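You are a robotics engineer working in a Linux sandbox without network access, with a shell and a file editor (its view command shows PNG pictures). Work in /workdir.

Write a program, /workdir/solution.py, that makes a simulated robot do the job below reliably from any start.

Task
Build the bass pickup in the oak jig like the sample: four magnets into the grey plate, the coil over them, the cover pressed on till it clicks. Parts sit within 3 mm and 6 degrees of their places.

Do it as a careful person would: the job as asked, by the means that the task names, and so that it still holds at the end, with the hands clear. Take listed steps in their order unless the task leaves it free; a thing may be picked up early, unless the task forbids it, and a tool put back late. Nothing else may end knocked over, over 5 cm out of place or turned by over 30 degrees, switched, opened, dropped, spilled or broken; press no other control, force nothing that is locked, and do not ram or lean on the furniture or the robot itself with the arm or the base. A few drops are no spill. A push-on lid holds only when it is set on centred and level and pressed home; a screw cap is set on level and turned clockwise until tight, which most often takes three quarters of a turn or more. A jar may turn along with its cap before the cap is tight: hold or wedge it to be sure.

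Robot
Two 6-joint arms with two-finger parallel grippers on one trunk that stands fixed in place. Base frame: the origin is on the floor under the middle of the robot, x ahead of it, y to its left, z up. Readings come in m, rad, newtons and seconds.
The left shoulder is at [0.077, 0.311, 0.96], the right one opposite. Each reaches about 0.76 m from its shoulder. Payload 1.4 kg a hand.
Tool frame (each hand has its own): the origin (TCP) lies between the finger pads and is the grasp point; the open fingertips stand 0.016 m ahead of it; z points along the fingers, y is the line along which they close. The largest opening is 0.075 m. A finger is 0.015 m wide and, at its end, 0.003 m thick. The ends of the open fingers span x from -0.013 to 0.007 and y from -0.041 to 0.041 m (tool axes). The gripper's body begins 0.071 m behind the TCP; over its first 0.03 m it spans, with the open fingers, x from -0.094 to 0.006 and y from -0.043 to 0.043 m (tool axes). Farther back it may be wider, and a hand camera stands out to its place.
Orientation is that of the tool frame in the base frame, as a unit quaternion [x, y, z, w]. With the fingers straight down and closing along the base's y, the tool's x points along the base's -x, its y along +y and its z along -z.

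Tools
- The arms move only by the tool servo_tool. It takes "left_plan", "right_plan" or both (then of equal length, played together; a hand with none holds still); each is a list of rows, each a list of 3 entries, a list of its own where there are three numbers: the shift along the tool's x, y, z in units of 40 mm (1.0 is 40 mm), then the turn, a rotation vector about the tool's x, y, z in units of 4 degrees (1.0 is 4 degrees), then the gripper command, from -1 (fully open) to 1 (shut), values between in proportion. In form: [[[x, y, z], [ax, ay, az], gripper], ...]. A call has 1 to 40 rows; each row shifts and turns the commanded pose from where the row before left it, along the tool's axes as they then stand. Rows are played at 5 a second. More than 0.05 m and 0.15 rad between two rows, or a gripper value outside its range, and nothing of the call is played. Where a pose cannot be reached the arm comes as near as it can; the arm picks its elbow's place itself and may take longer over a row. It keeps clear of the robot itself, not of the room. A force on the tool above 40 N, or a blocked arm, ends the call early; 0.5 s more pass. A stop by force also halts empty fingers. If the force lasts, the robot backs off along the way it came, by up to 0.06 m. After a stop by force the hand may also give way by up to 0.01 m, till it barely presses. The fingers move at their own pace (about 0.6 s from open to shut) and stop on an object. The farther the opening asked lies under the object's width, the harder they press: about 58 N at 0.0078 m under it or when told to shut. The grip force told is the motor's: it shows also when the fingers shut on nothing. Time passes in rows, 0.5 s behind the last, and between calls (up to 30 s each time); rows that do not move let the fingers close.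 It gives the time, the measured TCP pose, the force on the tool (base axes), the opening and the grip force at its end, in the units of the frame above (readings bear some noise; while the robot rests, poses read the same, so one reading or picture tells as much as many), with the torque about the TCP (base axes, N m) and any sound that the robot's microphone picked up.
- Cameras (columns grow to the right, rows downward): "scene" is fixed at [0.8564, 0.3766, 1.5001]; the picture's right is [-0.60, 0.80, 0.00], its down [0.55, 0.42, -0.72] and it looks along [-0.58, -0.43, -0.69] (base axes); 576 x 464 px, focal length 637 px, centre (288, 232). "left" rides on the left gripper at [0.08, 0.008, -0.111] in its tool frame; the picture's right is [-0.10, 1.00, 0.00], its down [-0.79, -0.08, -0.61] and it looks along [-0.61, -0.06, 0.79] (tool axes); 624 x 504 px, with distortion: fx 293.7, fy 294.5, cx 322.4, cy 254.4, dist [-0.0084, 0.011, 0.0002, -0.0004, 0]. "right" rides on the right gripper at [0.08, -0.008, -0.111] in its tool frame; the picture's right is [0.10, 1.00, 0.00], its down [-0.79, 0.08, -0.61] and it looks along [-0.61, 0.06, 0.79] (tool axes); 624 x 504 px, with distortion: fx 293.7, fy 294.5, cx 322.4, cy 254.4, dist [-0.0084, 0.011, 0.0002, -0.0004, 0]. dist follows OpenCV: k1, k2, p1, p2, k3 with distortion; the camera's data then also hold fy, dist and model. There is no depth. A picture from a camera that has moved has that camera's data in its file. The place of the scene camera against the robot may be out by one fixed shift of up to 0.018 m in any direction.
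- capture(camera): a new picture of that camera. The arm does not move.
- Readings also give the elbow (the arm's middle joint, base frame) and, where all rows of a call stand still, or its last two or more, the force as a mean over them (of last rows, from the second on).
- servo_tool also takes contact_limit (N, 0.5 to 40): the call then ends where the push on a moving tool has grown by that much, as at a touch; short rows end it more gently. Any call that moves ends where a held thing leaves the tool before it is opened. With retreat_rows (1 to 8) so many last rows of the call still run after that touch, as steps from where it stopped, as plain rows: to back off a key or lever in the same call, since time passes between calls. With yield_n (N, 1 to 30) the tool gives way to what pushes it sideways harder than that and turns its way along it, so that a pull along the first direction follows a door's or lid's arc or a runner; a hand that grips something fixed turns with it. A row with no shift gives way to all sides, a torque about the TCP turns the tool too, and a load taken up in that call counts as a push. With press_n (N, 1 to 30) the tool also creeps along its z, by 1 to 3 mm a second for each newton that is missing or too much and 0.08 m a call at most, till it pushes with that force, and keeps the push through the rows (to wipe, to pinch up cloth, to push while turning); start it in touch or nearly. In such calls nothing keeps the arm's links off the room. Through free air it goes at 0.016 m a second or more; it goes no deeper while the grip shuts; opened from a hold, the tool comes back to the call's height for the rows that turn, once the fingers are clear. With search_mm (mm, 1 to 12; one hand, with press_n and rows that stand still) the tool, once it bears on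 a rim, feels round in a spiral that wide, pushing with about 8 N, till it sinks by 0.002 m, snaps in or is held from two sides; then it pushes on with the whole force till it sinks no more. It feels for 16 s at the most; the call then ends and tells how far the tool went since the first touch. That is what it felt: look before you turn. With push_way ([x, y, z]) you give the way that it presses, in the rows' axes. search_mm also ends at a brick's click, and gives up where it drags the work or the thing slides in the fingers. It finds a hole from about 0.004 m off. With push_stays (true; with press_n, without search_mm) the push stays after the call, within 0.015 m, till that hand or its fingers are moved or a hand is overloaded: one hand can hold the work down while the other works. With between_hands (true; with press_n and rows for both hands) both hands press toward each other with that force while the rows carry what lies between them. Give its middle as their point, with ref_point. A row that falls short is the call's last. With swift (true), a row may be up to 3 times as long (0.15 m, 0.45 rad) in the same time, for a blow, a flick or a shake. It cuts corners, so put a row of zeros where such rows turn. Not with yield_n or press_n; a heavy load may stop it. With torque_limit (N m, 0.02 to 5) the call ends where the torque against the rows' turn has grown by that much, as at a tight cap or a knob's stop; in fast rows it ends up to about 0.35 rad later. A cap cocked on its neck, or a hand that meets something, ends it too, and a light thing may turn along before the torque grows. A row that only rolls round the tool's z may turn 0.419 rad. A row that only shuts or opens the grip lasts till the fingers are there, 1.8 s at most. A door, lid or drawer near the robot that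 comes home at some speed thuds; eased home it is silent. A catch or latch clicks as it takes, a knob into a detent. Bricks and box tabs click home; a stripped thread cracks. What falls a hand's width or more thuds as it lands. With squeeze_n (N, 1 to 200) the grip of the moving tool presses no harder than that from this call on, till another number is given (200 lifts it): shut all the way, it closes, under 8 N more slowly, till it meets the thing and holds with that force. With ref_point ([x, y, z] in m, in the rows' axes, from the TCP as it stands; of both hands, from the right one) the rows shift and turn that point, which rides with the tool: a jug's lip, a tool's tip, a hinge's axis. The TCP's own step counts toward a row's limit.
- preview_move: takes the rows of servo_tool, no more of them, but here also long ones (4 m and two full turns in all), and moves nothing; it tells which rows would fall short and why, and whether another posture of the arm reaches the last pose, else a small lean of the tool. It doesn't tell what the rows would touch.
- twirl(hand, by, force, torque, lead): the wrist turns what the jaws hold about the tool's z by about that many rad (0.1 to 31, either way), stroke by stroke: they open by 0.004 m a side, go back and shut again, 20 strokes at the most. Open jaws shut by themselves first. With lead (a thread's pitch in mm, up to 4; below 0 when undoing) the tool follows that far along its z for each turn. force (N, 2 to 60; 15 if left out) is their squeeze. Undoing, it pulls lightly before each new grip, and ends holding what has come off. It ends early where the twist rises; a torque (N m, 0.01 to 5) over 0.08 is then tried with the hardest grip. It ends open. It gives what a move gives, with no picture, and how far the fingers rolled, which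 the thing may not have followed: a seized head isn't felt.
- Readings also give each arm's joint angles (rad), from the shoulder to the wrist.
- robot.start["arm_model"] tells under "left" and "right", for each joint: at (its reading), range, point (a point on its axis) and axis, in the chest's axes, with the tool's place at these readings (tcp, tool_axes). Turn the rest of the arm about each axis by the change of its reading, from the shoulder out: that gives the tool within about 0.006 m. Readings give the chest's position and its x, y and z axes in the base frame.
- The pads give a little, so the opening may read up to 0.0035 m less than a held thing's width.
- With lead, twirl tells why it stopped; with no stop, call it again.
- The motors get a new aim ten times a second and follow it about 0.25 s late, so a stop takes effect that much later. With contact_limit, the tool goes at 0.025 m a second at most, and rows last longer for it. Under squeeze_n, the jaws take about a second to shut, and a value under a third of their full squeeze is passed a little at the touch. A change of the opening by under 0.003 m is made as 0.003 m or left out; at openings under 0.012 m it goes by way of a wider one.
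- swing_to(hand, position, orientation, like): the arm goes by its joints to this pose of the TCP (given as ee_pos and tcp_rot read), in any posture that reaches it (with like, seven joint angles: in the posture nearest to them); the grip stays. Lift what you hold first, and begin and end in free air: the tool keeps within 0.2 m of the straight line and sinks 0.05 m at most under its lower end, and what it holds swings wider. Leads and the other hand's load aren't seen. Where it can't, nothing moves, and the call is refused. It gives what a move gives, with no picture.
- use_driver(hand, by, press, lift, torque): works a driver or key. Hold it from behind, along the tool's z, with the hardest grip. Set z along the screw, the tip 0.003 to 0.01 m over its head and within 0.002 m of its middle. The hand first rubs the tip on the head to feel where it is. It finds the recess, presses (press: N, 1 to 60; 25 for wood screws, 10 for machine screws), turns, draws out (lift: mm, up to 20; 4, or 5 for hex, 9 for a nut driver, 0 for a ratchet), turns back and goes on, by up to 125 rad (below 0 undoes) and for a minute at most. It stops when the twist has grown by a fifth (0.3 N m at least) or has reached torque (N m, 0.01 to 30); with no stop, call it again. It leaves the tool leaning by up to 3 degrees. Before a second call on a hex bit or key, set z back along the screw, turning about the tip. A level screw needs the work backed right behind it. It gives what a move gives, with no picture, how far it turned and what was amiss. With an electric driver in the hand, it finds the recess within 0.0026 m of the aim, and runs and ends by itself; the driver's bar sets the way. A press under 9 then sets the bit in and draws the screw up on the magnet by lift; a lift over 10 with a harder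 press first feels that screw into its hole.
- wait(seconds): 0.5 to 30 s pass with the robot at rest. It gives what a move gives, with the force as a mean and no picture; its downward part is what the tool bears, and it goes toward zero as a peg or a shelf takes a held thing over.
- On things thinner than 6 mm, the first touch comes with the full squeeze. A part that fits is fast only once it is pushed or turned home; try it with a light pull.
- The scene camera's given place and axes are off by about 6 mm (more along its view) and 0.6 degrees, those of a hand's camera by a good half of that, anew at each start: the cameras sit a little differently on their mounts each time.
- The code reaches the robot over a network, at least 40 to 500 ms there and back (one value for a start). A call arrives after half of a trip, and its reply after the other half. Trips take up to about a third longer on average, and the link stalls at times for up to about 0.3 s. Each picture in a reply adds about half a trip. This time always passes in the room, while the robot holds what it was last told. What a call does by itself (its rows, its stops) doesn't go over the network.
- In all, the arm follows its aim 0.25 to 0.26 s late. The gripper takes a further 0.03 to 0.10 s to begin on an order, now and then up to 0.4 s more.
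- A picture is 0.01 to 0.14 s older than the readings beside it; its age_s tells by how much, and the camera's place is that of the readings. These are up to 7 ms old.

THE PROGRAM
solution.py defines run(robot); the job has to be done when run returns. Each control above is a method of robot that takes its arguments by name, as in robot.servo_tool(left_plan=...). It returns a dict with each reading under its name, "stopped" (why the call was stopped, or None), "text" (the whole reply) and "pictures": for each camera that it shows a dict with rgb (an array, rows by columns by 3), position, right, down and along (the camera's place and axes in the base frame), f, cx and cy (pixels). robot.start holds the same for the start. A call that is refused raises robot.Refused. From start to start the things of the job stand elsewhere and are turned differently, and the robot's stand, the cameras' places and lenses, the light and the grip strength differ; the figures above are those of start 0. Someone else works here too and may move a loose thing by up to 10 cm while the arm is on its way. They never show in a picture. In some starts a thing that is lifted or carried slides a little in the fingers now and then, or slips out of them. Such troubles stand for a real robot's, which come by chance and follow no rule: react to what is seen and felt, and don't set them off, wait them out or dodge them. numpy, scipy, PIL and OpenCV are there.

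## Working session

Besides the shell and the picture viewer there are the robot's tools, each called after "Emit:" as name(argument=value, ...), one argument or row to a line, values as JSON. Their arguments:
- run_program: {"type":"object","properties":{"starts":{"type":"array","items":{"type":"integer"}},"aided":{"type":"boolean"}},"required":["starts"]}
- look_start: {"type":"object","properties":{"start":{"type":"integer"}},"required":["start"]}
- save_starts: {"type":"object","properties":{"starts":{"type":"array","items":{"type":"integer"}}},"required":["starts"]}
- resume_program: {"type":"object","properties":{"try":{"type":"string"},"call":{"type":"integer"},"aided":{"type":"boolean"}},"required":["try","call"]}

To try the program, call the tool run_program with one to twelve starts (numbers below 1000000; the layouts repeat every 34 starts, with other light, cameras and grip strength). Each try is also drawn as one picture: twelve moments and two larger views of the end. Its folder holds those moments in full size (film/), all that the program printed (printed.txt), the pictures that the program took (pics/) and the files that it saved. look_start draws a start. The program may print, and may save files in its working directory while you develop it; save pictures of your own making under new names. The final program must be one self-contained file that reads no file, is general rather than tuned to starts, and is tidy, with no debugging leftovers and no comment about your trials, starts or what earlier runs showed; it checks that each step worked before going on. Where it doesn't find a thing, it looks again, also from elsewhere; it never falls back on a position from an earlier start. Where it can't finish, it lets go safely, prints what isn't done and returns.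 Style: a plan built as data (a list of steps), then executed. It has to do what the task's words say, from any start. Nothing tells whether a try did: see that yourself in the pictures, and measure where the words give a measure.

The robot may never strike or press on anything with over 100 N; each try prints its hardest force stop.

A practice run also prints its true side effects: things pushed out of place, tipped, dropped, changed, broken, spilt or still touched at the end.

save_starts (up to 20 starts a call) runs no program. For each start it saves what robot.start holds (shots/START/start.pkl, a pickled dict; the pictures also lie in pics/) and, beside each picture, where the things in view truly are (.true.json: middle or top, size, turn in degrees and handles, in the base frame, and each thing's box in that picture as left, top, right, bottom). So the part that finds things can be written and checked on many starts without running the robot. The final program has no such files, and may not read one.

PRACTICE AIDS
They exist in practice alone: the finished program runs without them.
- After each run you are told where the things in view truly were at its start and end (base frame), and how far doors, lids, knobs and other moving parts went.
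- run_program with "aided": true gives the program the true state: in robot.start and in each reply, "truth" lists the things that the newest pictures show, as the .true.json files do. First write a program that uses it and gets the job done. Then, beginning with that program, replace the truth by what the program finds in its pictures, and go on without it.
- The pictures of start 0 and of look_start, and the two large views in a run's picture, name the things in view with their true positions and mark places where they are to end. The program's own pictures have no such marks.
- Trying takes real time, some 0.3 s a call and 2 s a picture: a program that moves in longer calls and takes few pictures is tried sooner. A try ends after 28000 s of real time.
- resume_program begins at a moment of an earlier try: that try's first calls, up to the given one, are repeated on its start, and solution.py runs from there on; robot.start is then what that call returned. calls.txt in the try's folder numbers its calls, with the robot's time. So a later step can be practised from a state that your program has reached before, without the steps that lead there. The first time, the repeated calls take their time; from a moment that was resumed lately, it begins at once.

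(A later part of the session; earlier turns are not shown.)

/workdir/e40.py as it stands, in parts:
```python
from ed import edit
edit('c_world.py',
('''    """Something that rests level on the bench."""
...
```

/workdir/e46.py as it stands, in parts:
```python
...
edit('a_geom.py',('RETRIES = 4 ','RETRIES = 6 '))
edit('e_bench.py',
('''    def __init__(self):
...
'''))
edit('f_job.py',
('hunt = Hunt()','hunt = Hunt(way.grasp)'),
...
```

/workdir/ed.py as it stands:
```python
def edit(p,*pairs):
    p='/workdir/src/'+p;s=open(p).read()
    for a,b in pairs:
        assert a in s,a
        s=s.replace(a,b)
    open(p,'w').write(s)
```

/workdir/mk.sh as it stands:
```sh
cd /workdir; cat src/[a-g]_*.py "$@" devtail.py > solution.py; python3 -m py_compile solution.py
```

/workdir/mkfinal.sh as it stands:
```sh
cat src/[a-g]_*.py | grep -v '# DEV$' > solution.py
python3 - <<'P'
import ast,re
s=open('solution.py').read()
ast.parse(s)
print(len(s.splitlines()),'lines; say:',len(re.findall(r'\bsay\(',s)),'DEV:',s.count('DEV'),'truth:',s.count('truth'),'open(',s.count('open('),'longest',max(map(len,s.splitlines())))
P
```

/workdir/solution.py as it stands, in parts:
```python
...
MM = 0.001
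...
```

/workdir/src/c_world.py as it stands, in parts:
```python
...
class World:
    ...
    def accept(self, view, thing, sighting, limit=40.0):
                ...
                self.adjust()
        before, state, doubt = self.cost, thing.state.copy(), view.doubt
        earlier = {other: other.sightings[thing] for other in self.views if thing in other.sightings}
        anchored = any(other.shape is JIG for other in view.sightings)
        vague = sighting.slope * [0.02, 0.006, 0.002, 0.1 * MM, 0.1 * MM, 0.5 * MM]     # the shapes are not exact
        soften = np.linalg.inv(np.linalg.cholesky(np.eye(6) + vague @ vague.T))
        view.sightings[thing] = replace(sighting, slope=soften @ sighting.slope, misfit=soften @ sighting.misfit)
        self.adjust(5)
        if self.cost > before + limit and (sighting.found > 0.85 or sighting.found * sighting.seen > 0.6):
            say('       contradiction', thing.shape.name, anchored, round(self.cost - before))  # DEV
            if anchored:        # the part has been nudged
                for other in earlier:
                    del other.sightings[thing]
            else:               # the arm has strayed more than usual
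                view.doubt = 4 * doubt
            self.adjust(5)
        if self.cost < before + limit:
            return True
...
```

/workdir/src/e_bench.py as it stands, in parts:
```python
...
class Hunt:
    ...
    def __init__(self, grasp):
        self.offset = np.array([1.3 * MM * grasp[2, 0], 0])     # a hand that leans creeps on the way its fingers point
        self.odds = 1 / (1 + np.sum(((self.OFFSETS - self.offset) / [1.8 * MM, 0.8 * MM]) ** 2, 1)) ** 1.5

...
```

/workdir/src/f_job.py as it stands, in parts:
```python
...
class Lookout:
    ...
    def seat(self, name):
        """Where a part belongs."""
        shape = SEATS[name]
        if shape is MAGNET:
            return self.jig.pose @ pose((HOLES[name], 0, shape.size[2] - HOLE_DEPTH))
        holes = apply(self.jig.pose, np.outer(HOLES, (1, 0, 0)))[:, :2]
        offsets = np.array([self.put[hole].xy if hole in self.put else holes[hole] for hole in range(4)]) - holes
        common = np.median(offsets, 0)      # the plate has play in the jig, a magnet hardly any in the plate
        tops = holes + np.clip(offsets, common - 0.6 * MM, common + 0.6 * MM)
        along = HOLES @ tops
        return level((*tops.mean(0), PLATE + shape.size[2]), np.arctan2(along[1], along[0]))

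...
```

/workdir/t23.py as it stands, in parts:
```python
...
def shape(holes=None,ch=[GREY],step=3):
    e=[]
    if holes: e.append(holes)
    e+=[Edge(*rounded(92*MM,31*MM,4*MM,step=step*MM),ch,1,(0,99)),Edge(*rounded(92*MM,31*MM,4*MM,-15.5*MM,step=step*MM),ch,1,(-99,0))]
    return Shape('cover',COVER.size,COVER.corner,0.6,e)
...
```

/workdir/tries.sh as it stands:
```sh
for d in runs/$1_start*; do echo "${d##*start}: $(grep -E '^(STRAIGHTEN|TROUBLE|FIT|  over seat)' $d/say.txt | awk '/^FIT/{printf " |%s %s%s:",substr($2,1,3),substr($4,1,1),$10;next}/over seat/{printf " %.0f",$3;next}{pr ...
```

Emit:
run_program(
  starts=[245,275,313,349,355,354,348,352],
  aided=true,
)

```text
start 245: the program ran to its end; ended at 781 s after 365 calls; force stops 0; side effects: none; picture: runs/052_start245/film.png
truly, at the start (base frame, m): copper coil middle [0.383, -0.115, 0.806], turned -2.0 degrees; rod magnet middle [0.398, -0.072, 0.81], turned 60.0 degrees; rod magnet middle [0.478, -0.05, 0.81], turned 156.0 degrees; rod magnet middle [0.436, -0.072, 0.81], turned -112.0 degrees; rod magnet middle [0.365, 0.028, 0.81], turned 86.0 degrees; black pickup cover middle [0.498, 0.144, 0.808], turned 174.0 degrees; mounted sample pickup middle [0.53, -0.2, 0.814], turned -90.0 degrees; grey bobbin plate middle [0.535, -0.05, 0.817], turned -90.0 degrees; ink pad lid middle [0.635, -0.115, 0.814], turned to -0.0 degrees (shut 0.0, open 115.0); black ink pad middle [0.637, -0.115, 0.806], turned -90.0 degrees
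truly, at the end (base frame, m): copper coil middle [0.536, -0.048, 0.827], turned 91.0 degrees; rod magnet middle [0.536, -0.04, 0.826], turned -152.0 degrees; rod magnet middle [0.536, -0.078, 0.826], turned -75.0 degrees; rod magnet middle [0.536, -0.021, 0.826], turned -74.0 degrees; rod magnet middle [0.536, -0.059, 0.826], turned -144.0 degrees; black pickup cover middle [0.535, -0.05, 0.829], turned 90.0 degrees
truly, parts that move: ink pad lid turns from 0 (shut) to 115 (open) degrees: -0 at the start, -0 to -0 on the way, -0 at the end

start 275: the program ran to its end; ended at 1608 s after 903 calls; force stops 0; side effects: none; picture: runs/052_start275/film.png
truly, at the start (base frame, m): copper coil middle [0.566, 0.171, 0.806], turned 83.0 degrees; rod magnet middle [0.419, 0.13, 0.81], turned -180.0 degrees; rod magnet middle [0.372, 0.097, 0.81], turned 40.0 degrees; rod magnet middle [0.409, -0.002, 0.81], turned 165.0 degrees; rod magnet middle [0.443, -0.241, 0.81], turned -58.0 degrees; black pickup cover middle [0.442, -0.045, 0.808], turned -172.0 degrees; grey bobbin plate middle [0.535, -0.05, 0.817], turned -90.0 degrees; mounted sample pickup middle [0.53, -0.2, 0.814], turned -90.0 degrees; ink pad lid middle [0.635, -0.115, 0.814], turned to -0.0 degrees (shut 0.0, open 115.0); black ink pad middle [0.637, -0.115, 0.806], turned -90.0 degrees; rubber stamp middle [0.65, -0.01, 0.839], turned -90.0 degrees
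truly, at the end (base frame, m): copper coil middle [0.534, -0.052, 0.827], turned -89.0 degrees; black pickup cover middle [0.534, -0.051, 0.83], turned -89.0 degrees
truly, parts that move: ink pad lid turns from 0 (shut) to 115 (open) degrees: -0 at the start, -0 to -0 on the way, -0 at the end; control plate volume knob turns from 0 (shut) to 300 (open) degrees: 0 at the start, 0 to 0 on the way, 0 at the end
Trouble: the cover is not centred on the magnets
Trouble: the cover is not centred on the magnets
Trouble: the cover is not centred on the magnets
Trouble: the cover is not centred on the magnets
Trouble: the cover is not centred on the magnets
Trouble: the cover is not centred on the magnets
Trouble: the cover is not centred on the magnets
Not done: centre the cover; press the cover till it clicks

start 313: the program ran to its end; ended at 688 s after 434 calls; force stops 0; side effects: none; picture: runs/052_start313/film.png
truly, at the start (base frame, m): copper coil middle [0.383, -0.115, 0.806], turned -2.0 degrees; rod magnet middle [0.398, -0.072, 0.81], turned 60.0 degrees; rod magnet middle [0.478, -0.05, 0.81], turned 156.0 degrees; rod magnet middle [0.436, -0.072, 0.81], turned -112.0 degrees; rod magnet middle [0.365, 0.028, 0.81], turned 86.0 degrees; black pickup cover middle [0.498, 0.144, 0.808], turned 174.0 degrees; mounted sample pickup middle [0.53, -0.2, 0.814], turned -90.0 degrees; grey bobbin plate middle [0.535, -0.05, 0.817], turned -90.0 degrees; ink pad lid middle [0.635, -0.115, 0.814], turned to -0.0 degrees (shut 0.0, open 115.0); black ink pad middle [0.637, -0.115, 0.806], turned -90.0 degrees; rubber stamp middle [0.65, -0.01, 0.839], turned -90.0 degrees
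truly, at the end (base frame, m): copper coil middle [0.536, -0.048, 0.827], turned 90.0 degrees; rod magnet middle [0.536, -0.059, 0.826], turned -150.0 degrees; rod magnet middle [0.536, -0.022, 0.826], turned -173.0 degrees; rod magnet middle [0.536, -0.04, 0.826], turned -28.0 degrees; rod magnet middle [0.536, -0.078, 0.826], turned -155.0 degrees; black pickup cover middle [0.535, -0.05, 0.829], turned 90.0 degrees
truly, parts that move: ink pad lid turns from 0 (shut) to 115 (open) degrees: -0 at the start, -0 to -0 on the way, -0 at the end

start 349: the program ran to its end; ended at 747 s after 418 calls; force stops 0; side effects: none; picture: runs/052_start349/film.png
truly, at the start (base frame, m): copper coil middle [0.543, 0.237, 0.806], turned -154.0 degrees; rod magnet middle [0.404, -0.062, 0.81], turned 158.0 degrees; rod magnet middle [0.464, -0.081, 0.81], turned -164.0 degrees; rod magnet middle [0.588, 0.142, 0.81], turned 65.0 degrees; rod magnet middle [0.466, 0.174, 0.81], turned -27.0 degrees; black pickup cover middle [0.423, 0.06, 0.808], turned 60.0 degrees; mounted sample pickup middle [0.53, -0.1, 0.814], turned -90.0 degrees; grey bobbin plate middle [0.535, 0.05, 0.817], turned -90.0 degrees; mahogany offcut middle [0.73, -0.14, 0.822], turned -90.0 degrees; ink pad lid middle [0.635, -0.015, 0.814], turned to -0.0 degrees (shut 0.0, open 115.0); black ink pad middle [0.637, -0.015, 0.806], turned -90.0 degrees; rubber stamp middle [0.65, 0.09, 0.839], turned -90.0 degrees
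truly, at the end (base frame, m): copper coil middle [0.536, 0.049, 0.827], turned 91.0 degrees; rod magnet middle [0.536, 0.04, 0.826], turned -123.0 degrees; rod magnet middle [0.535, 0.059, 0.826], turned 173.0 degrees; rod magnet middle [0.536, 0.021, 0.826], turned -17.0 degrees; rod magnet middle [0.535, 0.078, 0.826], turned -49.0 degrees; black pickup cover middle [0.536, 0.05, 0.829], turned 91.0 degrees
truly, parts that move: ink pad lid turns from 0 (shut) to 115 (open) degrees: -0 at the start, -0 to -0 on the way, -0 at the end

start 355: the program ran to its end; ended at 625 s after 383 calls; force stops 0; side effects: none; picture: runs/052_start355/film.png
truly, at the start (base frame, m): copper coil middle [0.498, 0.3, 0.806], turned 28.0 degrees; rod magnet middle [0.43, 0.196, 0.81], turned -28.0 degrees; rod magnet middle [0.439, -0.056, 0.81], turned -123.0 degrees; rod magnet middle [0.546, 0.17, 0.81], turned -124.0 degrees; rod magnet middle [0.49, 0.135, 0.81], turned 164.0 degrees; black pickup cover middle [0.464, 0.063, 0.808], turned -84.0 degrees; mounted sample pickup middle [0.53, -0.1, 0.814], turned -90.0 degrees; mahogany offcut middle [0.73, -0.14, 0.822], turned -90.0 degrees; ink pad lid middle [0.635, -0.015, 0.814], turned to -0.0 degrees (shut 0.0, open 115.0); black ink pad middle [0.637, -0.015, 0.806], turned -90.0 degrees; grey bobbin plate middle [0.535, 0.05, 0.817], turned -90.0 degrees; rubber stamp middle [0.65, 0.09, 0.839], turned -90.0 degrees; white index card middle [0.68, 0.41, 0.8], turned -90.0 degrees
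truly, at the end (base frame, m): copper coil middle [0.536, 0.049, 0.827], turned -89.0 degrees; rod magnet middle [0.536, 0.059, 0.826], turned -28.0 degrees; rod magnet middle [0.536, 0.021, 0.826], turned -72.0 degrees; rod magnet middle [0.536, 0.078, 0.826], turned -134.0 degrees; rod magnet middle [0.535, 0.04, 0.826], turned 78.0 degrees; black pickup cover middle [0.536, 0.05, 0.829], turned -90.0 degrees
truly, parts that move: ink pad lid turns from 0 (shut) to 115 (open) degrees: -0 at the start, -0 to -0 on the way, -0 at the end; control plate tone knob turns from 0 (shut) to 300 (open) degrees: 0 at the start, 0 to 0 on the way, 0 at the end

start 354: the program ran to its end; ended at 742 s after 435 calls; force stops 0; side effects: none; picture: runs/052_start354/film.png
truly, at the start (base frame, m): copper coil middle [0.466, 0.069, 0.806], turned -87.0 degrees; rod magnet middle [0.359, -0.181, 0.81], turned 135.0 degrees; rod magnet middle [0.356, 0.041, 0.81], turned 11.0 degrees; rod magnet middle [0.336, -0.151, 0.81], turned -104.0 degrees; rod magnet middle [0.397, -0.051, 0.81], turned 72.0 degrees; black pickup cover middle [0.364, 0.158, 0.808], turned -44.0 degrees; grey bobbin plate middle [0.485, -0.1, 0.817], turned -90.0 degrees; mounted sample pickup middle [0.48, -0.25, 0.814], turned -90.0 degrees; ink pad lid middle [0.585, -0.165, 0.814], turned to -0.0 degrees (shut 0.0, open 115.0); black ink pad middle [0.587, -0.165, 0.806], turned -90.0 degrees; rubber stamp middle [0.6, -0.06, 0.839], turned -90.0 degrees
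truly, at the end (base frame, m): copper coil middle [0.486, -0.099, 0.827], turned -90.0 degrees; rod magnet middle [0.486, -0.09, 0.826], turned -15.0 degrees; rod magnet middle [0.486, -0.129, 0.826], turned 146.0 degrees; rod magnet middle [0.485, -0.072, 0.826], turned -44.0 degrees; rod magnet middle [0.486, -0.109, 0.826], turned -136.0 degrees; black pickup cover middle [0.485, -0.1, 0.829], turned 90.0 degrees; mounted sample pickup middle [0.48, -0.25, 0.814], turned -90.0 degrees
truly, parts that move: ink pad lid turns from 0 (shut) to 115 (open) degrees: -0 at the start, -0 to -0 on the way, -0 at the end; control plate volume knob turns from 0 (shut) to 300 (open) degrees: 0 at the start, 0 to 0 on the way, 0 at the end

start 348: the program ran to its end; ended at 718 s after 391 calls; force stops 0; side effects: none; picture: runs/052_start348/film.png
truly, at the start (base frame, m): copper coil middle [0.498, 0.141, 0.806], turned 48.0 degrees; rod magnet middle [0.524, 0.043, 0.81], turned -168.0 degrees; rod magnet middle [0.397, 0.037, 0.81], turned -35.0 degrees; rod magnet middle [0.509, 0.206, 0.81], turned 53.0 degrees; rod magnet middle [0.401, 0.108, 0.81], turned 170.0 degrees; black pickup cover middle [0.408, -0.064, 0.808], turned 63.0 degrees; mounted sample pickup middle [0.53, -0.2, 0.814], turned -90.0 degrees; grey bobbin plate middle [0.535, -0.05, 0.817], turned -90.0 degrees; ink pad lid middle [0.635, -0.115, 0.814], turned to -0.0 degrees (shut 0.0, open 115.0); mahogany offcut middle [0.73, -0.24, 0.822], turned -90.0 degrees; rubber stamp middle [0.65, -0.01, 0.839], turned -90.0 degrees
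truly, at the end (base frame, m): rod magnet middle [0.535, -0.021, 0.826], turned 153.0 degrees; rod magnet middle [0.535, -0.04, 0.826], turned 82.0 degrees; rod magnet middle [0.535, -0.078, 0.826], turned -28.0 degrees; rod magnet middle [0.535, -0.059, 0.826], turned 135.0 degrees; black pickup cover middle [0.535, -0.05, 0.829], turned 90.0 degrees
truly, parts that move: ink pad lid turns from 0 (shut) to 115 (open) degrees: -0 at the start, -0 to -0 on the way, -0 at the end

start 352: the program ran to its end; ended at 769 s after 482 calls; force stops 0; side effects: none; picture: runs/052_start352/film.png
truly, at the start (base frame, m): copper coil middle [0.415, -0.199, 0.806], turned 61.0 degrees; rod magnet middle [0.472, 0.011, 0.81], turned -140.0 degrees; rod magnet middle [0.441, -0.102, 0.81], turned -175.0 degrees; rod magnet middle [0.462, -0.043, 0.81], turned -125.0 degrees; rod magnet middle [0.471, 0.063, 0.81], turned 156.0 degrees; black pickup cover middle [0.521, 0.112, 0.808], turned -170.0 degrees; mounted sample pickup middle [0.53, -0.2, 0.814], turned -90.0 degrees; grey bobbin plate middle [0.535, -0.05, 0.817], turned -90.0 degrees; ink pad lid middle [0.635, -0.115, 0.814], turned to -0.0 degrees (shut 0.0, open 115.0); black ink pad middle [0.637, -0.115, 0.806], turned -90.0 degrees; white index card middle [0.68, 0.31, 0.8], turned -90.0 degrees
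truly, at the end (base frame, m): copper coil middle [0.535, -0.049, 0.827], turned -90.0 degrees; rod magnet middle [0.535, -0.059, 0.826], turned -11.0 degrees; rod magnet middle [0.535, -0.04, 0.826], turned -37.0 degrees; rod magnet middle [0.536, -0.021, 0.826], turned -84.0 degrees; rod magnet middle [0.535, -0.078, 0.826], turned -156.0 degrees; black pickup cover middle [0.535, -0.05, 0.829], turned -90.0 degrees
truly, parts that move: ink pad lid turns from 0 (shut) to 115 (open) degrees: -0 at the start, -0 to -0 on the way, -0 at the end
Trouble: the right arm was stopped on its way
```

```bash
cd /workdir && sh tries.sh 052 | cut -c1-200; awk '/^FIT coil/{n++} n>=1' runs/052_start275/say.txt | grep -E '^(FIT|  over seat|  fitted|  cover off)' | grep -v 'fitted [0-3]' | sed 's/\(\.[0-9]\)[0-9]*/\1/g; s/cost.*lean/lean/' | cut -c1-90 | head -50; grep 'fitted [0-3]' runs/052_start275/say.txt | tail -4; grep -B5 -m1 '^TROUBLE' runs/052_start352/say.txt | cut -c1-150
```

```text
245:  |mag l-30: -0 |mag r30: 6 -0 |mag r30: 1 |mag r30: -0 |coi r-35: 0 |cov l-40: 12 1
275:  |mag r-30: 6 0 |mag r-35: -0 |mag r30: 4 -1 |mag r-30: -0 |coi r30: -0 |cov r-40: 13 15 3 3 |cov r35: 2 !TROUBLE |cov r30: 1 2 !TROUBLE |cov r25: 11 1 !TROUBLE |cov r-40: 1 !TROUBLE |cov r30: 12
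313:  |mag l-30: -0 |mag r-30: 5 6 -1 |mag r25: 0 |mag r30: -0 |coi r-35: 1 |cov l-40: 13 13 14 14 13 3
348:  |mag l-30: -0 |mag r30: 4 4 0 |mag r30: -1 |mag l-40: 5 0 |coi r-40: 14 1 |cov r-40: 1
349:  |mag l20: 5 5 -1 |mag l-35: -1 |mag r-40: 4 1 |mag l-40: 0 |coi l-35: 16 18 2 |cov l-35: 2
352:  |mag l-30: 1 |mag r30: -0 |mag r30: 4 5 5 -0 |mag r-30: 1 |coi r20: 1 |cov r-40: 14 3 !TROUBLE |cov r-35: 1
354:  |mag r10: -0 |mag r10: 4 4 4 -1 |mag r10: -1 |mag r10: 6 5 0 |coi r-25: 1 |cov r5: 15 6
355:  |mag l-25: -1 |mag l-30: 4 -0 |mag l30: 5 5 -0 |mag l30: 0 |coi l-35: 0 |cov l-35: 2
FIT coil coil right lean 30 yaws -60 -91 tilt 0 0 0.0 0.0
  over seat -0.3 [ 1.0  0.7 -0.3] [0.6 0.  ] 1.3
  fitted coil True [-1.2 -0.5 12.  ] -0.1
FIT cover cover right lean -40 yaws 7 89 tilt 0 0 0.0 0.0
  over seat 12.9 [ 1.0 -0.2 12.9] [-0.8  0.  ] 1.1
  over seat 14.7 [-0.0  0.2 14.7] [0.4 0. ] 0.3
  over seat 3.2 [1.0 1.9 3.2] [-2.6  0.2] 2.2
  over seat 3.1 [1.3 2.0 3.1] [-2.6  0.2] 2.5
  fitted coil True [-1.4 -0.5  12.  ] -0.1
  fitted cover True [-0.2 -0.3 17.  ] 0.7
  cover off 2.8
FIT cover cover right lean 35 yaws -90 -89 tilt 0 0 0.0 0.0
  over seat 1.8 [0.3 0.5 1.8 ] [0.7 0.  ] 0.7
  fitted coil True [-1.4 -0.4 12.  ] -0.2
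  fitted cover True [-0.1  0.4 17.  ] 0.2
  cover off 2.3
  cover off 2.3
FIT cover cover right lean 30 yaws -90 -89 tilt 0 0 0.0 0.0
  over seat 1.4 [0.4 1.0 1.4] [0.6 0.  ] 1.2
  over seat 1.8 [0.3 1.0 1.8] [0.6 0.  ] 1.1
  fitted coil True [-1.4 -0.4 12.  ] -0.2
  fitted cover True [ 0.6  0.4 17.  ] 0.0
  cover off 2.7
  cover off 2.7
FIT cover cover right lean 25 yaws -91 -89 tilt 0 0 0.0 0.0
  over seat 10.9 [ 0.3  0.0 11.  ] [0.5 0.  ] 0.4
  over seat 0.9 [0.8 0.0 0.9] [-1.  -0.2] 0.9
  fitted coil True [-1.2 -0.0 12.  ] -0.1
  fitted cover True [-0.4  0.5 17.  ] -0.5
  cover off 2.8
  cover off 2.7
FIT cover cover right lean -40 yaws 89 91 tilt 0 0 0.0 0.0
  over seat 1.2 [-0.1   0.4  1.2] [-0.8  0.  ] 0.5
  fitted coil True [-0.7 -0.6 12.  ] -0.1
  fitted cover True [-0.5  0.4 17.  ] 0.2
  cover off 2.1
  cover off 2.1
FIT cover cover right lean 30 yaws -91 -89 tilt 0 0 0.0 0.0
  over seat 12.3 [ 0.2  0.2 12.3] [0.6 0.  ] 0.4
  over seat 1.6 [0.5 1.3 1.6] [2.4 0. ] 1.5
  over seat 1.7 [0.4 1.3 1.7] [2.4 0. ] 1.5
  over seat 1.6 [1.0 0.9 1.6] [2.4 0. ] 1.4
  fitted coil True [-0.6 -0.6 12.  ] -0.1
  fitted cover True [-0.6 -0.7 17.  ] 0.5
  cover off 3.1
  cover off 3.2
FIT cover cover right lean 35 yaws -90 -89 tilt 0 0 0.0 0.0
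  over seat 1.1 [0.1 1.7 1.1] [0.7 0.  ] 1.8
  over seat 1.3 [-0.4  1.9  1.3] [0.7 0.  ] 2.0
  over seat 12.0 [ 0.7 -0.0 12.0] [0.7 0.  ] 0.7
  fitted 3 True [25.74  4.4  16.  ] 0.0
  fitted 2 True [11.62  3.47 16.  ] -0.0
  fitted 1 True [-9.26  0.38 16.  ] 0.0
  fitted 0 True [-28.77   0.13  16.  ] -0.0
  press 23 [-0.86, -0.41, 23.17] [ 0.42  1.15 -6.47]
   #397 t=649.7 servo r 7  [0.5362, -0.045, 0.8513] F [-7.1, -3.7, 24.8] op 0.0202 0.0 
  press 25 [-7.58, -3.6, 23.42] [ 1.17  0.99 -6.85]
   #398 t=651.5 servo r 7  [0.5363, -0.0439, 0.8581] F [-2.9, -0.9, 2.5] op 0.0202 0.0 stopped in row 6 (right hand): the arm was blocked (hand on som
   #399 t=652.3 swing r 0  [0.537, -0.0432, 0.8592] F [6.9, 3.7, 1.5] op 0.0202 0.0  stops so far: 1
TROUBLE the right arm was stopped on its way
```

```bash
cd /workdir && awk '/^FIT cover/{n++} n==1' runs/052_start275/say.txt | awk '/over seat/{k++} k>=2' | grep -E 'TRUE.*magnet|capture|  fitted|over seat|contra|^       (magnet|cover|coil)' | cut -c1-150 | tail -42
```

```text
  over seat 14.734913642760695 [-0.01  0.27 14.73] [0.4 0. ] 0.3
   #354 capture right
   #357 capture right
   #372 capture right
     TRUE cover [535, -51, 830] y-90 t1 magnet [535, -22, 826] y-164 t0 magnet [535, -41, 826] y106 t0 magnet [535, -60, 826] y-59 t0 magnet [535, -79
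  over seat 3.2937887632361607 [1.08 1.95 3.29] [-2.6  0.2] 2.2
   #377 capture right
   #380 capture right
   #383 capture right
   #398 capture right
     TRUE coil [535, -52, 827] y-88 t0 cover [535, -51, 830] y-90 t1 magnet [535, -22, 826] y-165 t0 magnet [535, -41, 826] y111 t0
  over seat 3.1061383190503222 [1.39 2.09 3.11] [-2.6  0.2] 2.5
   #403 capture right
       cover seen 0.97 found 0.75 ok dc 1.0 [ 1.4  5.6 12.2 -0.3  2.4  0.6] [ 90.2 548.4 -53.7]
  fitted 3 True [24.87  4.87 16.  ] -0.1
  fitted 2 True [10.84  3.83 16.  ] -0.1
  fitted 1 True [-9.9   0.55 16.  ] -0.1
  fitted 0 True [-28.8    0.41  16.  ] -0.1
  fitted coil True [-1.45 -0.5  12.  ] -0.1
  fitted cover True [-0.22 -0.32 17.  ] 0.7
```

```bash
cd /workdir && awk '/^FIT coil/{n++} n==1' runs/052_start275/say.txt | awk '/over seat/{k++} k>=1' | grep -E 'TRUE.*magnet|capture|  fitted|over seat|contra|^       (magnet|cover|coil|jig)|^FIT' | cut -c1-135 | head -64
```

```text
  over seat -0.3442619505210076 [ 1.06  0.74 -0.34] [0.65 0.  ] 1.3
   #303 capture right
     TRUE magnet [534, -23, 826] y-165 t0
       jig seen 0.65 found 0.80 ok dc -19.1 [11.  -6.4 -0.5 -0.3 -0.1  0.9] [ 89.3 547.7 -54.9]
       cover seen 1.00 found 0.88 ok dc 3.3 [-21.7   4.1   2.5  -0.2   0.2  -0.7] [  7.  455.4 -47.9]
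       magnet seen 1.00 found 0.92 ok dc 1.7 [-0.  -0.  -0.   0.2 -0.   0.1] [ 89.4 547.1 -83.5]
       magnet seen 1.00 found 0.92 ok dc 1.1 [-0.   0.  -0.   0.1  0.1  0.2] [ 89.4 547.2 -64.6]
       magnet seen 1.00 found 0.88 ok dc 2.5 [ 0.   0.  -0.   0.1 -0.2  0.2] [ 89.3 548.  -45.6]
       magnet seen 1.00 found 0.79 ok dc 22.0 [ 0.  -0.  -0.   0.6  0.4  0.6] [ 89.4 547.8 -26.6]
       coil seen 0.76 found 1.00 ok dc 5.0 [ 0.1 -2.7  0.1  1.   0.7 -1.7] [ 89.2 548.2 -56.1]
  fitted coil True [-1.24 -0.53 12.  ] -0.1
  fitted 0 True [-28.6    0.32  16.  ] 0.0
  fitted 1 True [-9.68  0.48 16.  ] 0.1
  fitted 2 True [ 9.25 -0.14 16.  ] 0.0
  fitted 3 True [28.23  0.31 16.  ] 0.1
FIT cover cover right cost 0.78 -0.12 0.04 lean -40 yaws 7 89 tilt 0 0 0.045 0.045
   #305 capture right
       jig seen 0.59 found 0.96 ok dc -1.8 [-2.   4.  -1.6  0.5 -0.   0.8] [ 89.3 547.8 -54.9]
       cover seen 1.00 found 0.90 ok dc 2.0 [ 1.9  4.2  1.5  0.1 -0.2 -0.7] [  7.  455.4 -47.9]
       coil seen 0.74 found 0.98 ok dc 2.3 [ 3.7 -2.3 -0.1  0.2 -0.2 -0.9] [ 89.2 548.3 -56.2]
       magnet seen 1.00 found 0.88 ok dc 1.9 [-0.1  0.   0.   0.1 -0.2 -0. ] [ 89.4 547.1 -83.5]
       magnet seen 1.00 found 0.92 ok dc 1.3 [-0.  -0.  -0.   0.2  0.  -0. ] [ 89.4 547.2 -64.5]
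       magnet seen 1.00 found 0.92 ok dc 2.4 [-0.   0.  -0.   0.1 -0.3  0.1] [ 89.3 548.  -45.6]
       magnet seen 1.00 found 0.79 ok dc 6.6 [-0.   0.  -0.   0.5 -0.1  0.3] [ 89.4 547.8 -26.7]
   #307 capture right
       jig seen 0.36 found 0.86 ok dc 0.2 [ 2.6 -6.   2.2  0.4  1.2  0.6] [ 89.3 547.8 -55. ]
       cover seen 0.78 found 0.96 ok dc 3.9 [ 3.2  5.7  2.9  0.4 -0.3  0.4] [  7.  455.3 -48. ]
       contradiction magnet True 40
       magnet seen 1.00 found 0.71 ok dc -49.0 [-0.1  0.1  0.  -2.  -0.6  0.5] [ 89.3 545.  -43.9]
       contradiction magnet True 44
       magnet seen 1.00 found 0.75 ok dc -86.9 [-0.1 -0.   0.   2.2  0.1  0.8] [ 89.4 544.1 -29.8]
   #310 capture right
       jig seen 0.31 found 0.81 ok dc 3.2 [ 5.9 -2.7  6.5  0.5  2.  -0.6] [ 89.3 547.8 -54.8]
       cover seen 0.69 found 0.95 ok dc 2.6 [ 2.   5.   5.5 -0.1 -0.3  0.1] [  7.  455.3 -47.8]
   #313 capture right
   #318 capture right
       jig seen 0.44 found 0.79 ok dc -8.7 [11.3  3.8 -1.2 -0.2 -0.1  0.7] [ 89.3 547.8 -54.6]
       magnet seen 0.83 found 0.95 ok dc 1.9 [-0.  -0.1  0.   0.6  0.2 -0.1] [ 89.4 547.1 -83.3]
   #321 capture right
       jig seen 0.38 found 0.94 ok dc 3.0 [-9.1  3.3 -2.4 -0.7  1.2  0.4] [ 89.4 547.9 -54.4]
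   #324 capture right
       jig seen 0.39 found 0.94 ok dc -5.8 [ 2.9 -0.1 -1.3 -1.  -0.2  1.9] [ 89.3 547.9 -54.4]
   #327 capture right
       jig seen 0.38 found 0.93 ok dc -5.2 [ 4.4 -0.7 -0.3 -0.7  0.4  1.1] [ 89.4 548.  -54.2]
   #330 capture right
       jig seen 0.38 found 0.93 ok dc -15.3 [ 4.4  0.1  0.1 -0.5 -0.1  1.6] [ 89.4 548.1 -54.1]
   #335 capture right
       jig seen 0.37 found 0.95 ok dc -14.4 [ 2.9 -2.2  1.8  0.5  0.6  1.1] [ 89.4 548.1 -53.8]
  over seat 12.9200711592945 [ 1.02 -0.28 12.92] [-0.84  0.  ] 1.1
   #340 capture right
       jig seen 0.39 found 0.94 ok dc 3.9 [ 6.9  0.8 -1.8 -1.  -0.3  1.3] [ 89.4 548.2 -53.7]
   #343 capture right
       jig seen 0.40 found 0.92 ok dc -0.3 [ 7.1  1.4 -1.  -1.3 -0.   0.7] [ 89.4 548.1 -53.7]
   #349 capture right
     TRUE cover [534, -49, 841] y-90 t0 magnet [535, -22, 826] y-165 t0
       jig seen 0.38 found 0.95 ok dc -4.1 [ 2.7  0.2 -1.  -0.6  0.1  1.2] [ 89.4 548.1 -53.7]
  over seat 14.734913642760695 [-0.01  0.27 14.73] [0.4 0. ] 0.3
   #354 capture right
       jig seen 0.38 found 0.86 ok dc 4.7 [ 1.1  1.2 -1.  -1.2  0.6  0.3] [ 89.4 548.1 -53.7]
   #357 capture right
       jig seen 0.39 found 0.89 ok dc -1.7 [-7.7  2.6 -3.7 -0.3  0.4  0.4] [ 89.4 548.1 -53.7]
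   #372 capture right
     TRUE cover [535, -51, 830] y-90 t1 magnet [535, -22, 826] y-164 t0 magnet [535, -41, 826] y106 t0 magnet [535, -60, 826] y-59 t0 m
       jig seen 0.33 found 0.83 ok dc -16.0 [ 1.6  0.4 -0.5 -0.   0.4  0.7] [ 89.4 548.1 -53.7]
```

```bash
cd /workdir && grep -E '^(FIT cov|  over seat|  fitted|  cover off|press opt|  press |TROUBLE)|TRUE.*cover' runs/052_start352/say.txt | awk '/^FIT cov/{n++} n>=1' | sed 's/\(\.[0-9]\)[0-9]*/\1/g; s/cost.*lean/lean/' | cut -c1-170 | grep -v 'cover \[[0-9, -]*8[456][0-9]\]' | awk '!/fitted [0-3]/ || ++k<=4'; echo; grep -c 'contradiction magnet True' runs/05[12]*/say.txt runs/04[023]*/say.txt | grep -v ':0' | sed 's/runs.//; s/.say.txt//' | tr '\n' ' '
```

```text
FIT cover cover right lean -40 yaws 9 89 tilt 4 0 0.0 0.0
  over seat 14.0 [-1.5 -2.8 14.0] [-0.8  0.  ] 3.3
     TRUE coil [536, -49, 827] y-90 t0 cover [535, -49, 831] y-91 t2 magnet [535, -21, 827] y-83 t0 magnet [535, -40, 827] y-37 t0 magnet [535, -59, 827] y-11 t0 magnet [
  over seat 2.5 [-0.1  -0.3  2.6 ] [-0.8  0. ] 0.3
     TRUE coil [535, -49, 827] y-90 t0 cover [535, -50, 831] y-92 t1 magnet [535, -21, 826] y-83 t0 magnet [535, -40, 826] y-37 t0 magnet [535, -59, 826] y-11 t0 magnet [
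  fitted 3 True [28.4  -0.2 16.  ] -0.3
  fitted 2 True [ 9.9 -0.2 16.  ] -0.1
  fitted 1 True [-8.9  0.5 16.  ] -0.0
  fitted 0 True [-28.2  -0.0  16.  ] 0.1
  fitted coil True [ 1.3 -0.3 12.  ] -0.4
  fitted cover True [-0.0  0.2 17.  ] -1.7
  cover off 0.9
press option right 1.1 330.0 -24.0 0.2 0.0 [-0.0  0.8  0.4 -0.0  0.1  -0.0] 0.2
press option left 1.9 239.9 -32.0 0.2 0.0 [ 0.    0.9  0.5  0.6 -0.0  0.0] 0.1
  press 10 [-4.5, -2.7, 7.8] [ 1.8  1.5 -2.2]
  press 16 [-4.4, -2.5, 14.8] [ 2.    1.7 -4.7 ]
  press 20 [-6.6, -3.2, 18.1] [ 1.9   1.8 -5.7]
  press 23 [-0.8, -0.4, 23.1] [ 0.4  1.1 -6.4]
  press 25 [-7.5, -3.6, 23.4] [ 1.1  0.9 -6.8]
TROUBLE the right arm was stopped on its way
     TRUE coil [536, -49, 827] y-91 t0 cover [535, -50, 831] y-91 t1 magnet [535, -77, 827] y-154 t7 magnet [536, -21, 826] y-83 t0 magnet [536, -40, 826] y-37 t0
FIT cover cover right lean -35 yaws 88 89 tilt 0 0 0.0 0.0
     TRUE cover [535, -49, 831] y-90 t1 magnet [535, -78, 826] y-156 t0 magnet [536, -21, 826] y-84 t0
  over seat 1.2 [0.4  0.4 1.2] [-0.7  0.  ] 0.6
     TRUE cover [535, -49, 830] y-90 t0
  fitted coil True [ 1.5 -0.3 12.  ] -0.4
  fitted cover True [ 0.4 -0.2 17.  ] -0.5
  cover off 0.3
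  cover off 0.3
  cover off 0.3
press option right 1.1 330.0 -24.0 0.2 0.0 [-0.0  0.8  0.4 -0.0  0.1  -0.0] 0.2
press option left 2.0 255.0 -36.0 0.2 0.0 [ 0.    0.9  0.5  0.7 -0.1  0.0] 0.2
  press 10 [-2.8, -1.2, 8.7] [-1.3 -1.1 -1.5]
  press 16 [-0.8, 0.1, 14.9] [-0.4 -0.2 -3.8]
  press 20 [-0.1, 0.3, 20.1] [-0.0  0.4 -5.4]
  press 23 [-0.2, 0.6, 22.8] [-0.5   1.2 -7.0]

052_start245:1 052_start275:2 040_start312:2 040_start313:1 042_start325:1 043_start333:1 
```

```bash
cd /workdir && grep -h -A1 'contradiction' runs/05[12]*/say.txt runs/04[023]*/say.txt | grep -v '^--' | paste - - | awk '{print $2,$3,$4,"seen",$7,"found",$9,$10,$NF}' | grep True | sort | cut -c1-70 | head -50
```

```text
coil True 103 seen 0.84 found 1.00 ok -51.9]
cover True 125 seen 1.00 found 0.81 ok 42.5]
magnet True 40 seen 1.00 found 0.71 ok -43.9]
magnet True 41 seen 1.00 found 0.92 ok -40.3]
magnet True 44 seen 1.00 found 0.75 ok -29.8]
magnet True 45 seen 1.00 found 0.67 ok 28.7]
magnet True 51 seen 1.00 found 0.96 ok 66.9]
magnet True 52 seen 1.00 found 1.00 ok -91.2]
magnet True 55 seen 1.00 found 0.83 ok 10.5]
magnet True 56 seen 1.00 found 1.00 ok ]
```

```bash
cd /workdir && cat > e47.py <<'E'
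from ed import edit
edit('c_world.py',
('''        if self.cost > before + limit and (sighting.found > 0.85 or sighting.found * sighting.seen > 0.6):
''','''        mistakable = anchored and thing.shape.round
        if self.cost > before + limit and (sighting.found > 0.85 or sighting.found * sighting.seen > 0.6 and not mistakable):
'''))
edit('f_job.py',
('''        common = np.median(offsets, 0) ''','''        offsets[np.linalg.norm(offsets, axis=1) > 1.5 * MM] = 0     # an upright magnet cannot be so far off
        common = np.median(offsets, 0) '''))
edit('e_bench.py',('# a hand that leans creeps on the way its fingers point','# a hand that leans tends to overshoot along its fingers'))
E
python3 e47.py && sh mkfinal.sh && sh mk.sh && cp solution.py old/sol_053.py
```

```text
1674 lines; say: 0 DEV: 0 truth: 0 open( 0 longest 125
```

Emit:
run_program(
  starts=[275,356,357,358,359,360,361,362],
  aided=true,
)

```text
start 275: the program ran to its end; ended at 738 s after 353 calls; force stops 0; side effects: none; picture: runs/053_start275/film.png
truly, at the start (base frame, m): copper coil middle [0.566, 0.171, 0.806], turned 83.0 degrees; rod magnet middle [0.419, 0.13, 0.81], turned -180.0 degrees; rod magnet middle [0.372, 0.097, 0.81], turned 40.0 degrees; rod magnet middle [0.409, -0.002, 0.81], turned 165.0 degrees; rod magnet middle [0.443, -0.241, 0.81], turned -58.0 degrees; black pickup cover middle [0.442, -0.045, 0.808], turned -172.0 degrees; grey bobbin plate middle [0.535, -0.05, 0.817], turned -90.0 degrees; mounted sample pickup middle [0.53, -0.2, 0.814], turned -90.0 degrees; ink pad lid middle [0.635, -0.115, 0.814], turned to -0.0 degrees (shut 0.0, open 115.0); black ink pad middle [0.637, -0.115, 0.806], turned -90.0 degrees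; rubber stamp middle [0.65, -0.01, 0.839], turned -90.0 degrees
truly, at the end (base frame, m): copper coil middle [0.536, -0.049, 0.827], turned -89.0 degrees; black pickup cover middle [0.535, -0.05, 0.829], turned -90.0 degrees
truly, parts that move: ink pad lid turns from 0 (shut) to 115 (open) degrees: -0 at the start, -0 to -0 on the way, -0 at the end; control plate volume knob turns from 0 (shut) to 300 (open) degrees: 0 at the start, 0 to 0 on the way, 0 at the end

start 356: the program ran to its end; ended at 551 s after 320 calls; force stops 0; side effects: none; picture: runs/053_start356/film.png
truly, at the start (base frame, m): copper coil middle [0.421, -0.126, 0.806], turned 94.0 degrees; rod magnet middle [0.372, -0.06, 0.81], turned 121.0 degrees; rod magnet middle [0.376, -0.132, 0.81], turned -92.0 degrees; rod magnet middle [0.396, 0.114, 0.81], turned 177.0 degrees; rod magnet middle [0.423, -0.222, 0.81], turned -59.0 degrees; black pickup cover middle [0.471, 0.08, 0.808], turned 27.0 degrees; mounted sample pickup middle [0.48, -0.25, 0.814], turned -90.0 degrees; grey bobbin plate middle [0.485, -0.1, 0.817], turned -90.0 degrees; ink pad lid middle [0.585, -0.165, 0.814], turned to -0.0 degrees (shut 0.0, open 115.0); black ink pad middle [0.587, -0.165, 0.806], turned -90.0 degrees; white index card middle [0.63, 0.26, 0.8], turned -90.0 degrees; rubber stamp middle [0.6, -0.06, 0.839], turned -90.0 degrees; mahogany offcut middle [0.68, -0.29, 0.822], turned -90.0 degrees
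truly, at the end (base frame, m): copper coil middle [0.485, -0.099, 0.827], turned 90.0 degrees; rod magnet middle [0.485, -0.071, 0.826], turned -51.0 degrees; rod magnet middle [0.485, -0.09, 0.826], turned 79.0 degrees; rod magnet middle [0.485, -0.128, 0.826], turned 145.0 degrees; rod magnet middle [0.485, -0.11, 0.826], turned 119.0 degrees; black pickup cover middle [0.485, -0.1, 0.829], turned 90.0 degrees; mounted sample pickup middle [0.48, -0.25, 0.814], turned -90.0 degrees
truly, parts that move: ink pad lid turns from 0 (shut) to 115 (open) degrees: -0 at the start, -0 to -0 on the way, -0 at the end; control plate volume knob turns from 0 (shut) to 300 (open) degrees: 0 at the start, 0 to 0 on the way, 0 at the end

start 357: the program ran to its end; ended at 634 s after 354 calls; force stops 0; side effects: none; picture: runs/053_start357/film.png
truly, at the start (base frame, m): copper coil middle [0.448, 0.169, 0.806], turned -119.0 degrees; rod magnet middle [0.497, 0.023, 0.81], turned 171.0 degrees; rod magnet middle [0.353, -0.036, 0.81], turned -2.0 degrees; rod magnet middle [0.355, -0.004, 0.81], turned 77.0 degrees; rod magnet middle [0.396, -0.044, 0.81], turned 119.0 degrees; black pickup cover middle [0.328, -0.148, 0.808], turned 151.0 degrees; mounted sample pickup middle [0.43, -0.15, 0.814], turned -90.0 degrees; grey bobbin plate middle [0.435, 0.0, 0.817], turned -90.0 degrees; rubber stamp middle [0.55, 0.04, 0.839], turned -90.0 degrees; ink pad lid middle [0.535, -0.065, 0.814], turned to -0.0 degrees (shut 0.0, open 115.0); black ink pad middle [0.537, -0.065, 0.806], turned -90.0 degrees; maple finish sample middle [0.62, 0.22, 0.806], turned -86.0 degrees; white index card middle [0.58, 0.36, 0.8], turned -90.0 degrees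; mahogany offcut middle [0.63, -0.19, 0.822], turned -90.0 degrees
truly, at the end (base frame, m): copper coil middle [0.434, -0.001, 0.827], turned 91.0 degrees; rod magnet middle [0.435, -0.01, 0.826], turned 79.0 degrees; rod magnet middle [0.435, 0.028, 0.826], turned 9.0 degrees; rod magnet middle [0.435, 0.009, 0.826], turned 67.0 degrees; rod magnet middle [0.435, -0.029, 0.826], turned 29.0 degrees; black pickup cover middle [0.435, 0.0, 0.829], turned 91.0 degrees; white index card middle [0.58, 0.36, 0.8], turned -90.0 degrees; mounted sample pickup middle [0.43, -0.15, 0.814], turned -90.0 degrees
truly, parts that move: ink pad lid turns from 0 (shut) to 115 (open) degrees: -0 at the start, -0 to -0 on the way, -0 at the end; control plate volume knob turns from 0 (shut) to 300 (open) degrees: 0 at the start, 0 to 0 on the way, 0 at the end
Trouble: a cover is no longer where it was

start 358: the program ran to its end; ended at 1069 s after 647 calls; force stops 0; side effects: none; picture: runs/053_start358/film.png
truly, at the start (base frame, m): copper coil middle [0.472, 0.182, 0.806], turned -83.0 degrees; rod magnet middle [0.45, -0.054, 0.81], turned -29.0 degrees; rod magnet middle [0.504, 0.106, 0.81], turned -156.0 degrees; rod magnet middle [0.495, -0.054, 0.81], turned 174.0 degrees; rod magnet middle [0.494, -0.099, 0.81], turned 129.0 degrees; black pickup cover middle [0.491, -0.266, 0.808], turned 125.0 degrees; grey bobbin plate middle [0.585, -0.1, 0.817], turned -90.0 degrees; mounted sample pickup middle [0.58, -0.25, 0.814], turned -90.0 degrees; ink pad lid middle [0.685, -0.165, 0.814], turned to -0.0 degrees (shut 0.0, open 115.0); black ink pad middle [0.687, -0.165, 0.806], turned -90.0 degrees
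truly, at the end (base frame, m): copper coil middle [0.585, -0.1, 0.827], turned 91.0 degrees; rod magnet middle [0.586, -0.109, 0.826], turned 45.0 degrees; rod magnet middle [0.586, -0.129, 0.826], turned -133.0 degrees; rod magnet middle [0.585, -0.071, 0.826], turned -166.0 degrees; rod magnet middle [0.586, -0.09, 0.826], turned -164.0 degrees; black pickup cover middle [0.585, -0.1, 0.829], turned -89.0 degrees
truly, parts that move: ink pad lid turns from 0 (shut) to 115 (open) degrees: -0 at the start, -0 to -0 on the way, -0 at the end
Trouble: the cover does not go in

start 359: the program ran to its end; ended at 670 s after 338 calls; force stops 0; side effects: none; picture: runs/053_start359/film.png
truly, at the start (base frame, m): copper coil middle [0.471, 0.108, 0.806], turned -102.0 degrees; rod magnet middle [0.482, -0.026, 0.81], turned 161.0 degrees; rod magnet middle [0.401, -0.03, 0.81], turned 174.0 degrees; rod magnet middle [0.434, 0.025, 0.81], turned 127.0 degrees; rod magnet middle [0.392, -0.102, 0.81], turned 75.0 degrees; black pickup cover middle [0.345, -0.155, 0.808], turned -80.0 degrees; grey bobbin plate middle [0.485, -0.1, 0.817], turned -90.0 degrees; mounted sample pickup middle [0.48, -0.25, 0.814], turned -90.0 degrees; ink pad lid middle [0.585, -0.165, 0.814], turned to -0.0 degrees (shut 0.0, open 115.0); black ink pad middle [0.587, -0.165, 0.806], turned -90.0 degrees; rubber stamp middle [0.6, -0.06, 0.839], turned -90.0 degrees
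truly, at the end (base frame, m): copper coil middle [0.484, -0.101, 0.827], turned -90.0 degrees; rod magnet middle [0.484, -0.072, 0.826], turned 154.0 degrees; rod magnet middle [0.484, -0.109, 0.826], turned -143.0 degrees; rod magnet middle [0.484, -0.09, 0.826], turned 180.0 degrees; rod magnet middle [0.484, -0.128, 0.826], turned 79.0 degrees; black pickup cover middle [0.485, -0.1, 0.829], turned -91.0 degrees; mounted sample pickup middle [0.48, -0.25, 0.814], turned -90.0 degrees
truly, parts that move: ink pad lid turns from 0 (shut) to 115 (open) degrees: -0 at the start, -0 to -0 on the way, -0 at the end; control plate volume knob turns from 0 (shut) to 300 (open) degrees: 0 at the start, 0 to 0 on the way, 0 at the end; control plate tone knob turns from 0 (shut) to 300 (open) degrees: 0 at the start, 0 to 0 on the way, 0 at the end

start 360: the program ran to its end; ended at 784 s after 491 calls; force stops 0; side effects: none; picture: runs/053_start360/film.png
truly, at the start (base frame, m): copper coil middle [0.5, -0.058, 0.806], turned 70.0 degrees; rod magnet middle [0.418, 0.06, 0.81], turned -41.0 degrees; rod magnet middle [0.507, 0.139, 0.81], turned 88.0 degrees; rod magnet middle [0.498, 0.058, 0.81], turned -79.0 degrees; rod magnet middle [0.436, -0.196, 0.81], turned -30.0 degrees; black pickup cover middle [0.416, -0.043, 0.808], turned -91.0 degrees; grey bobbin plate middle [0.585, -0.1, 0.817], turned -90.0 degrees; mounted sample pickup middle [0.58, -0.25, 0.814], turned -90.0 degrees; ink pad lid middle [0.685, -0.165, 0.814], turned to -0.0 degrees (shut 0.0, open 115.0); black ink pad middle [0.687, -0.165, 0.806], turned -90.0 degrees
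truly, at the end (base frame, m): copper coil middle [0.585, -0.098, 0.827], turned 91.0 degrees; rod magnet middle [0.586, -0.109, 0.826], turned -75.0 degrees; rod magnet middle [0.585, -0.128, 0.826], turned 105.0 degrees; rod magnet middle [0.586, -0.09, 0.826], turned -14.0 degrees; rod magnet middle [0.585, -0.071, 0.826], turned -14.0 degrees; black pickup cover middle [0.585, -0.1, 0.829], turned -89.0 degrees
truly, parts that move: ink pad lid turns from 0 (shut) to 115 (open) degrees: -0 at the start, -0 to -0 on the way, -0 at the end

start 361: the program ran to its end; ended at 777 s after 370 calls; force stops 0; side effects: none; picture: runs/053_start361/film.png
truly, at the start (base frame, m): copper coil middle [0.493, 0.121, 0.806], turned 142.0 degrees; rod magnet middle [0.497, 0.045, 0.81], turned 133.0 degrees; rod magnet middle [0.44, 0.234, 0.81], turned 60.0 degrees; rod magnet middle [0.516, 0.19, 0.81], turned -169.0 degrees; rod magnet middle [0.548, 0.258, 0.81], turned -139.0 degrees; black pickup cover middle [0.473, -0.057, 0.808], turned 99.0 degrees; mounted sample pickup middle [0.58, -0.1, 0.814], turned -90.0 degrees; grey bobbin plate middle [0.585, 0.05, 0.817], turned -90.0 degrees; ink pad lid middle [0.685, -0.015, 0.814], turned to -0.0 degrees (shut 0.0, open 115.0); black ink pad middle [0.687, -0.015, 0.806], turned -90.0 degrees; mahogany offcut middle [0.78, -0.14, 0.822], turned -90.0 degrees
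truly, at the end (base frame, m): copper coil middle [0.585, 0.048, 0.827], turned 90.0 degrees; rod magnet middle [0.585, 0.021, 0.826], turned 104.0 degrees; rod magnet middle [0.585, 0.059, 0.826], turned -14.0 degrees; rod magnet middle [0.586, 0.04, 0.826], turned 121.0 degrees; rod magnet middle [0.585, 0.078, 0.826], turned 152.0 degrees; black pickup cover middle [0.585, 0.05, 0.829], turned -90.0 degrees
truly, parts that move: ink pad lid turns from 0 (shut) to 115 (open) degrees: -0 at the start, -0 to -0 on the way, -0 at the end

start 362: the program ran to its end; ended at 539 s after 309 calls; force stops 0; side effects: none; picture: runs/053_start362/film.png
truly, at the start (base frame, m): copper coil middle [0.51, -0.007, 0.806], turned 12.0 degrees; rod magnet middle [0.35, 0.06, 0.81], turned 37.0 degrees; rod magnet middle [0.311, -0.141, 0.81], turned -138.0 degrees; rod magnet middle [0.402, -0.278, 0.81], turned -45.0 degrees; rod magnet middle [0.309, -0.089, 0.81], turned 80.0 degrees; black pickup cover middle [0.349, -0.218, 0.808], turned 70.0 degrees; grey bobbin plate middle [0.485, -0.15, 0.817], turned -90.0 degrees; mounted sample pickup middle [0.48, -0.3, 0.814], turned -90.0 degrees; ink pad lid middle [0.585, -0.215, 0.814], turned to -0.0 degrees (shut 0.0, open 115.0); black ink pad middle [0.587, -0.215, 0.806], turned -90.0 degrees; rubber stamp middle [0.6, -0.11, 0.839], turned -90.0 degrees; white index card middle [0.63, 0.21, 0.8], turned -90.0 degrees
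truly, at the end (base frame, m): copper coil middle [0.484, -0.15, 0.827], turned 90.0 degrees; rod magnet middle [0.484, -0.122, 0.826], turned 179.0 degrees; rod magnet middle [0.484, -0.159, 0.826], turned -120.0 degrees; rod magnet middle [0.484, -0.179, 0.826], turned 144.0 degrees; rod magnet middle [0.484, -0.14, 0.826], turned 178.0 degrees; black pickup cover middle [0.485, -0.15, 0.829], turned -90.0 degrees; mounted sample pickup middle [0.48, -0.3, 0.814], turned -90.0 degrees
truly, parts that move: ink pad lid turns from 0 (shut) to 115 (open) degrees: -0 at the start, -0 to -0 on the way, -0 at the end
```

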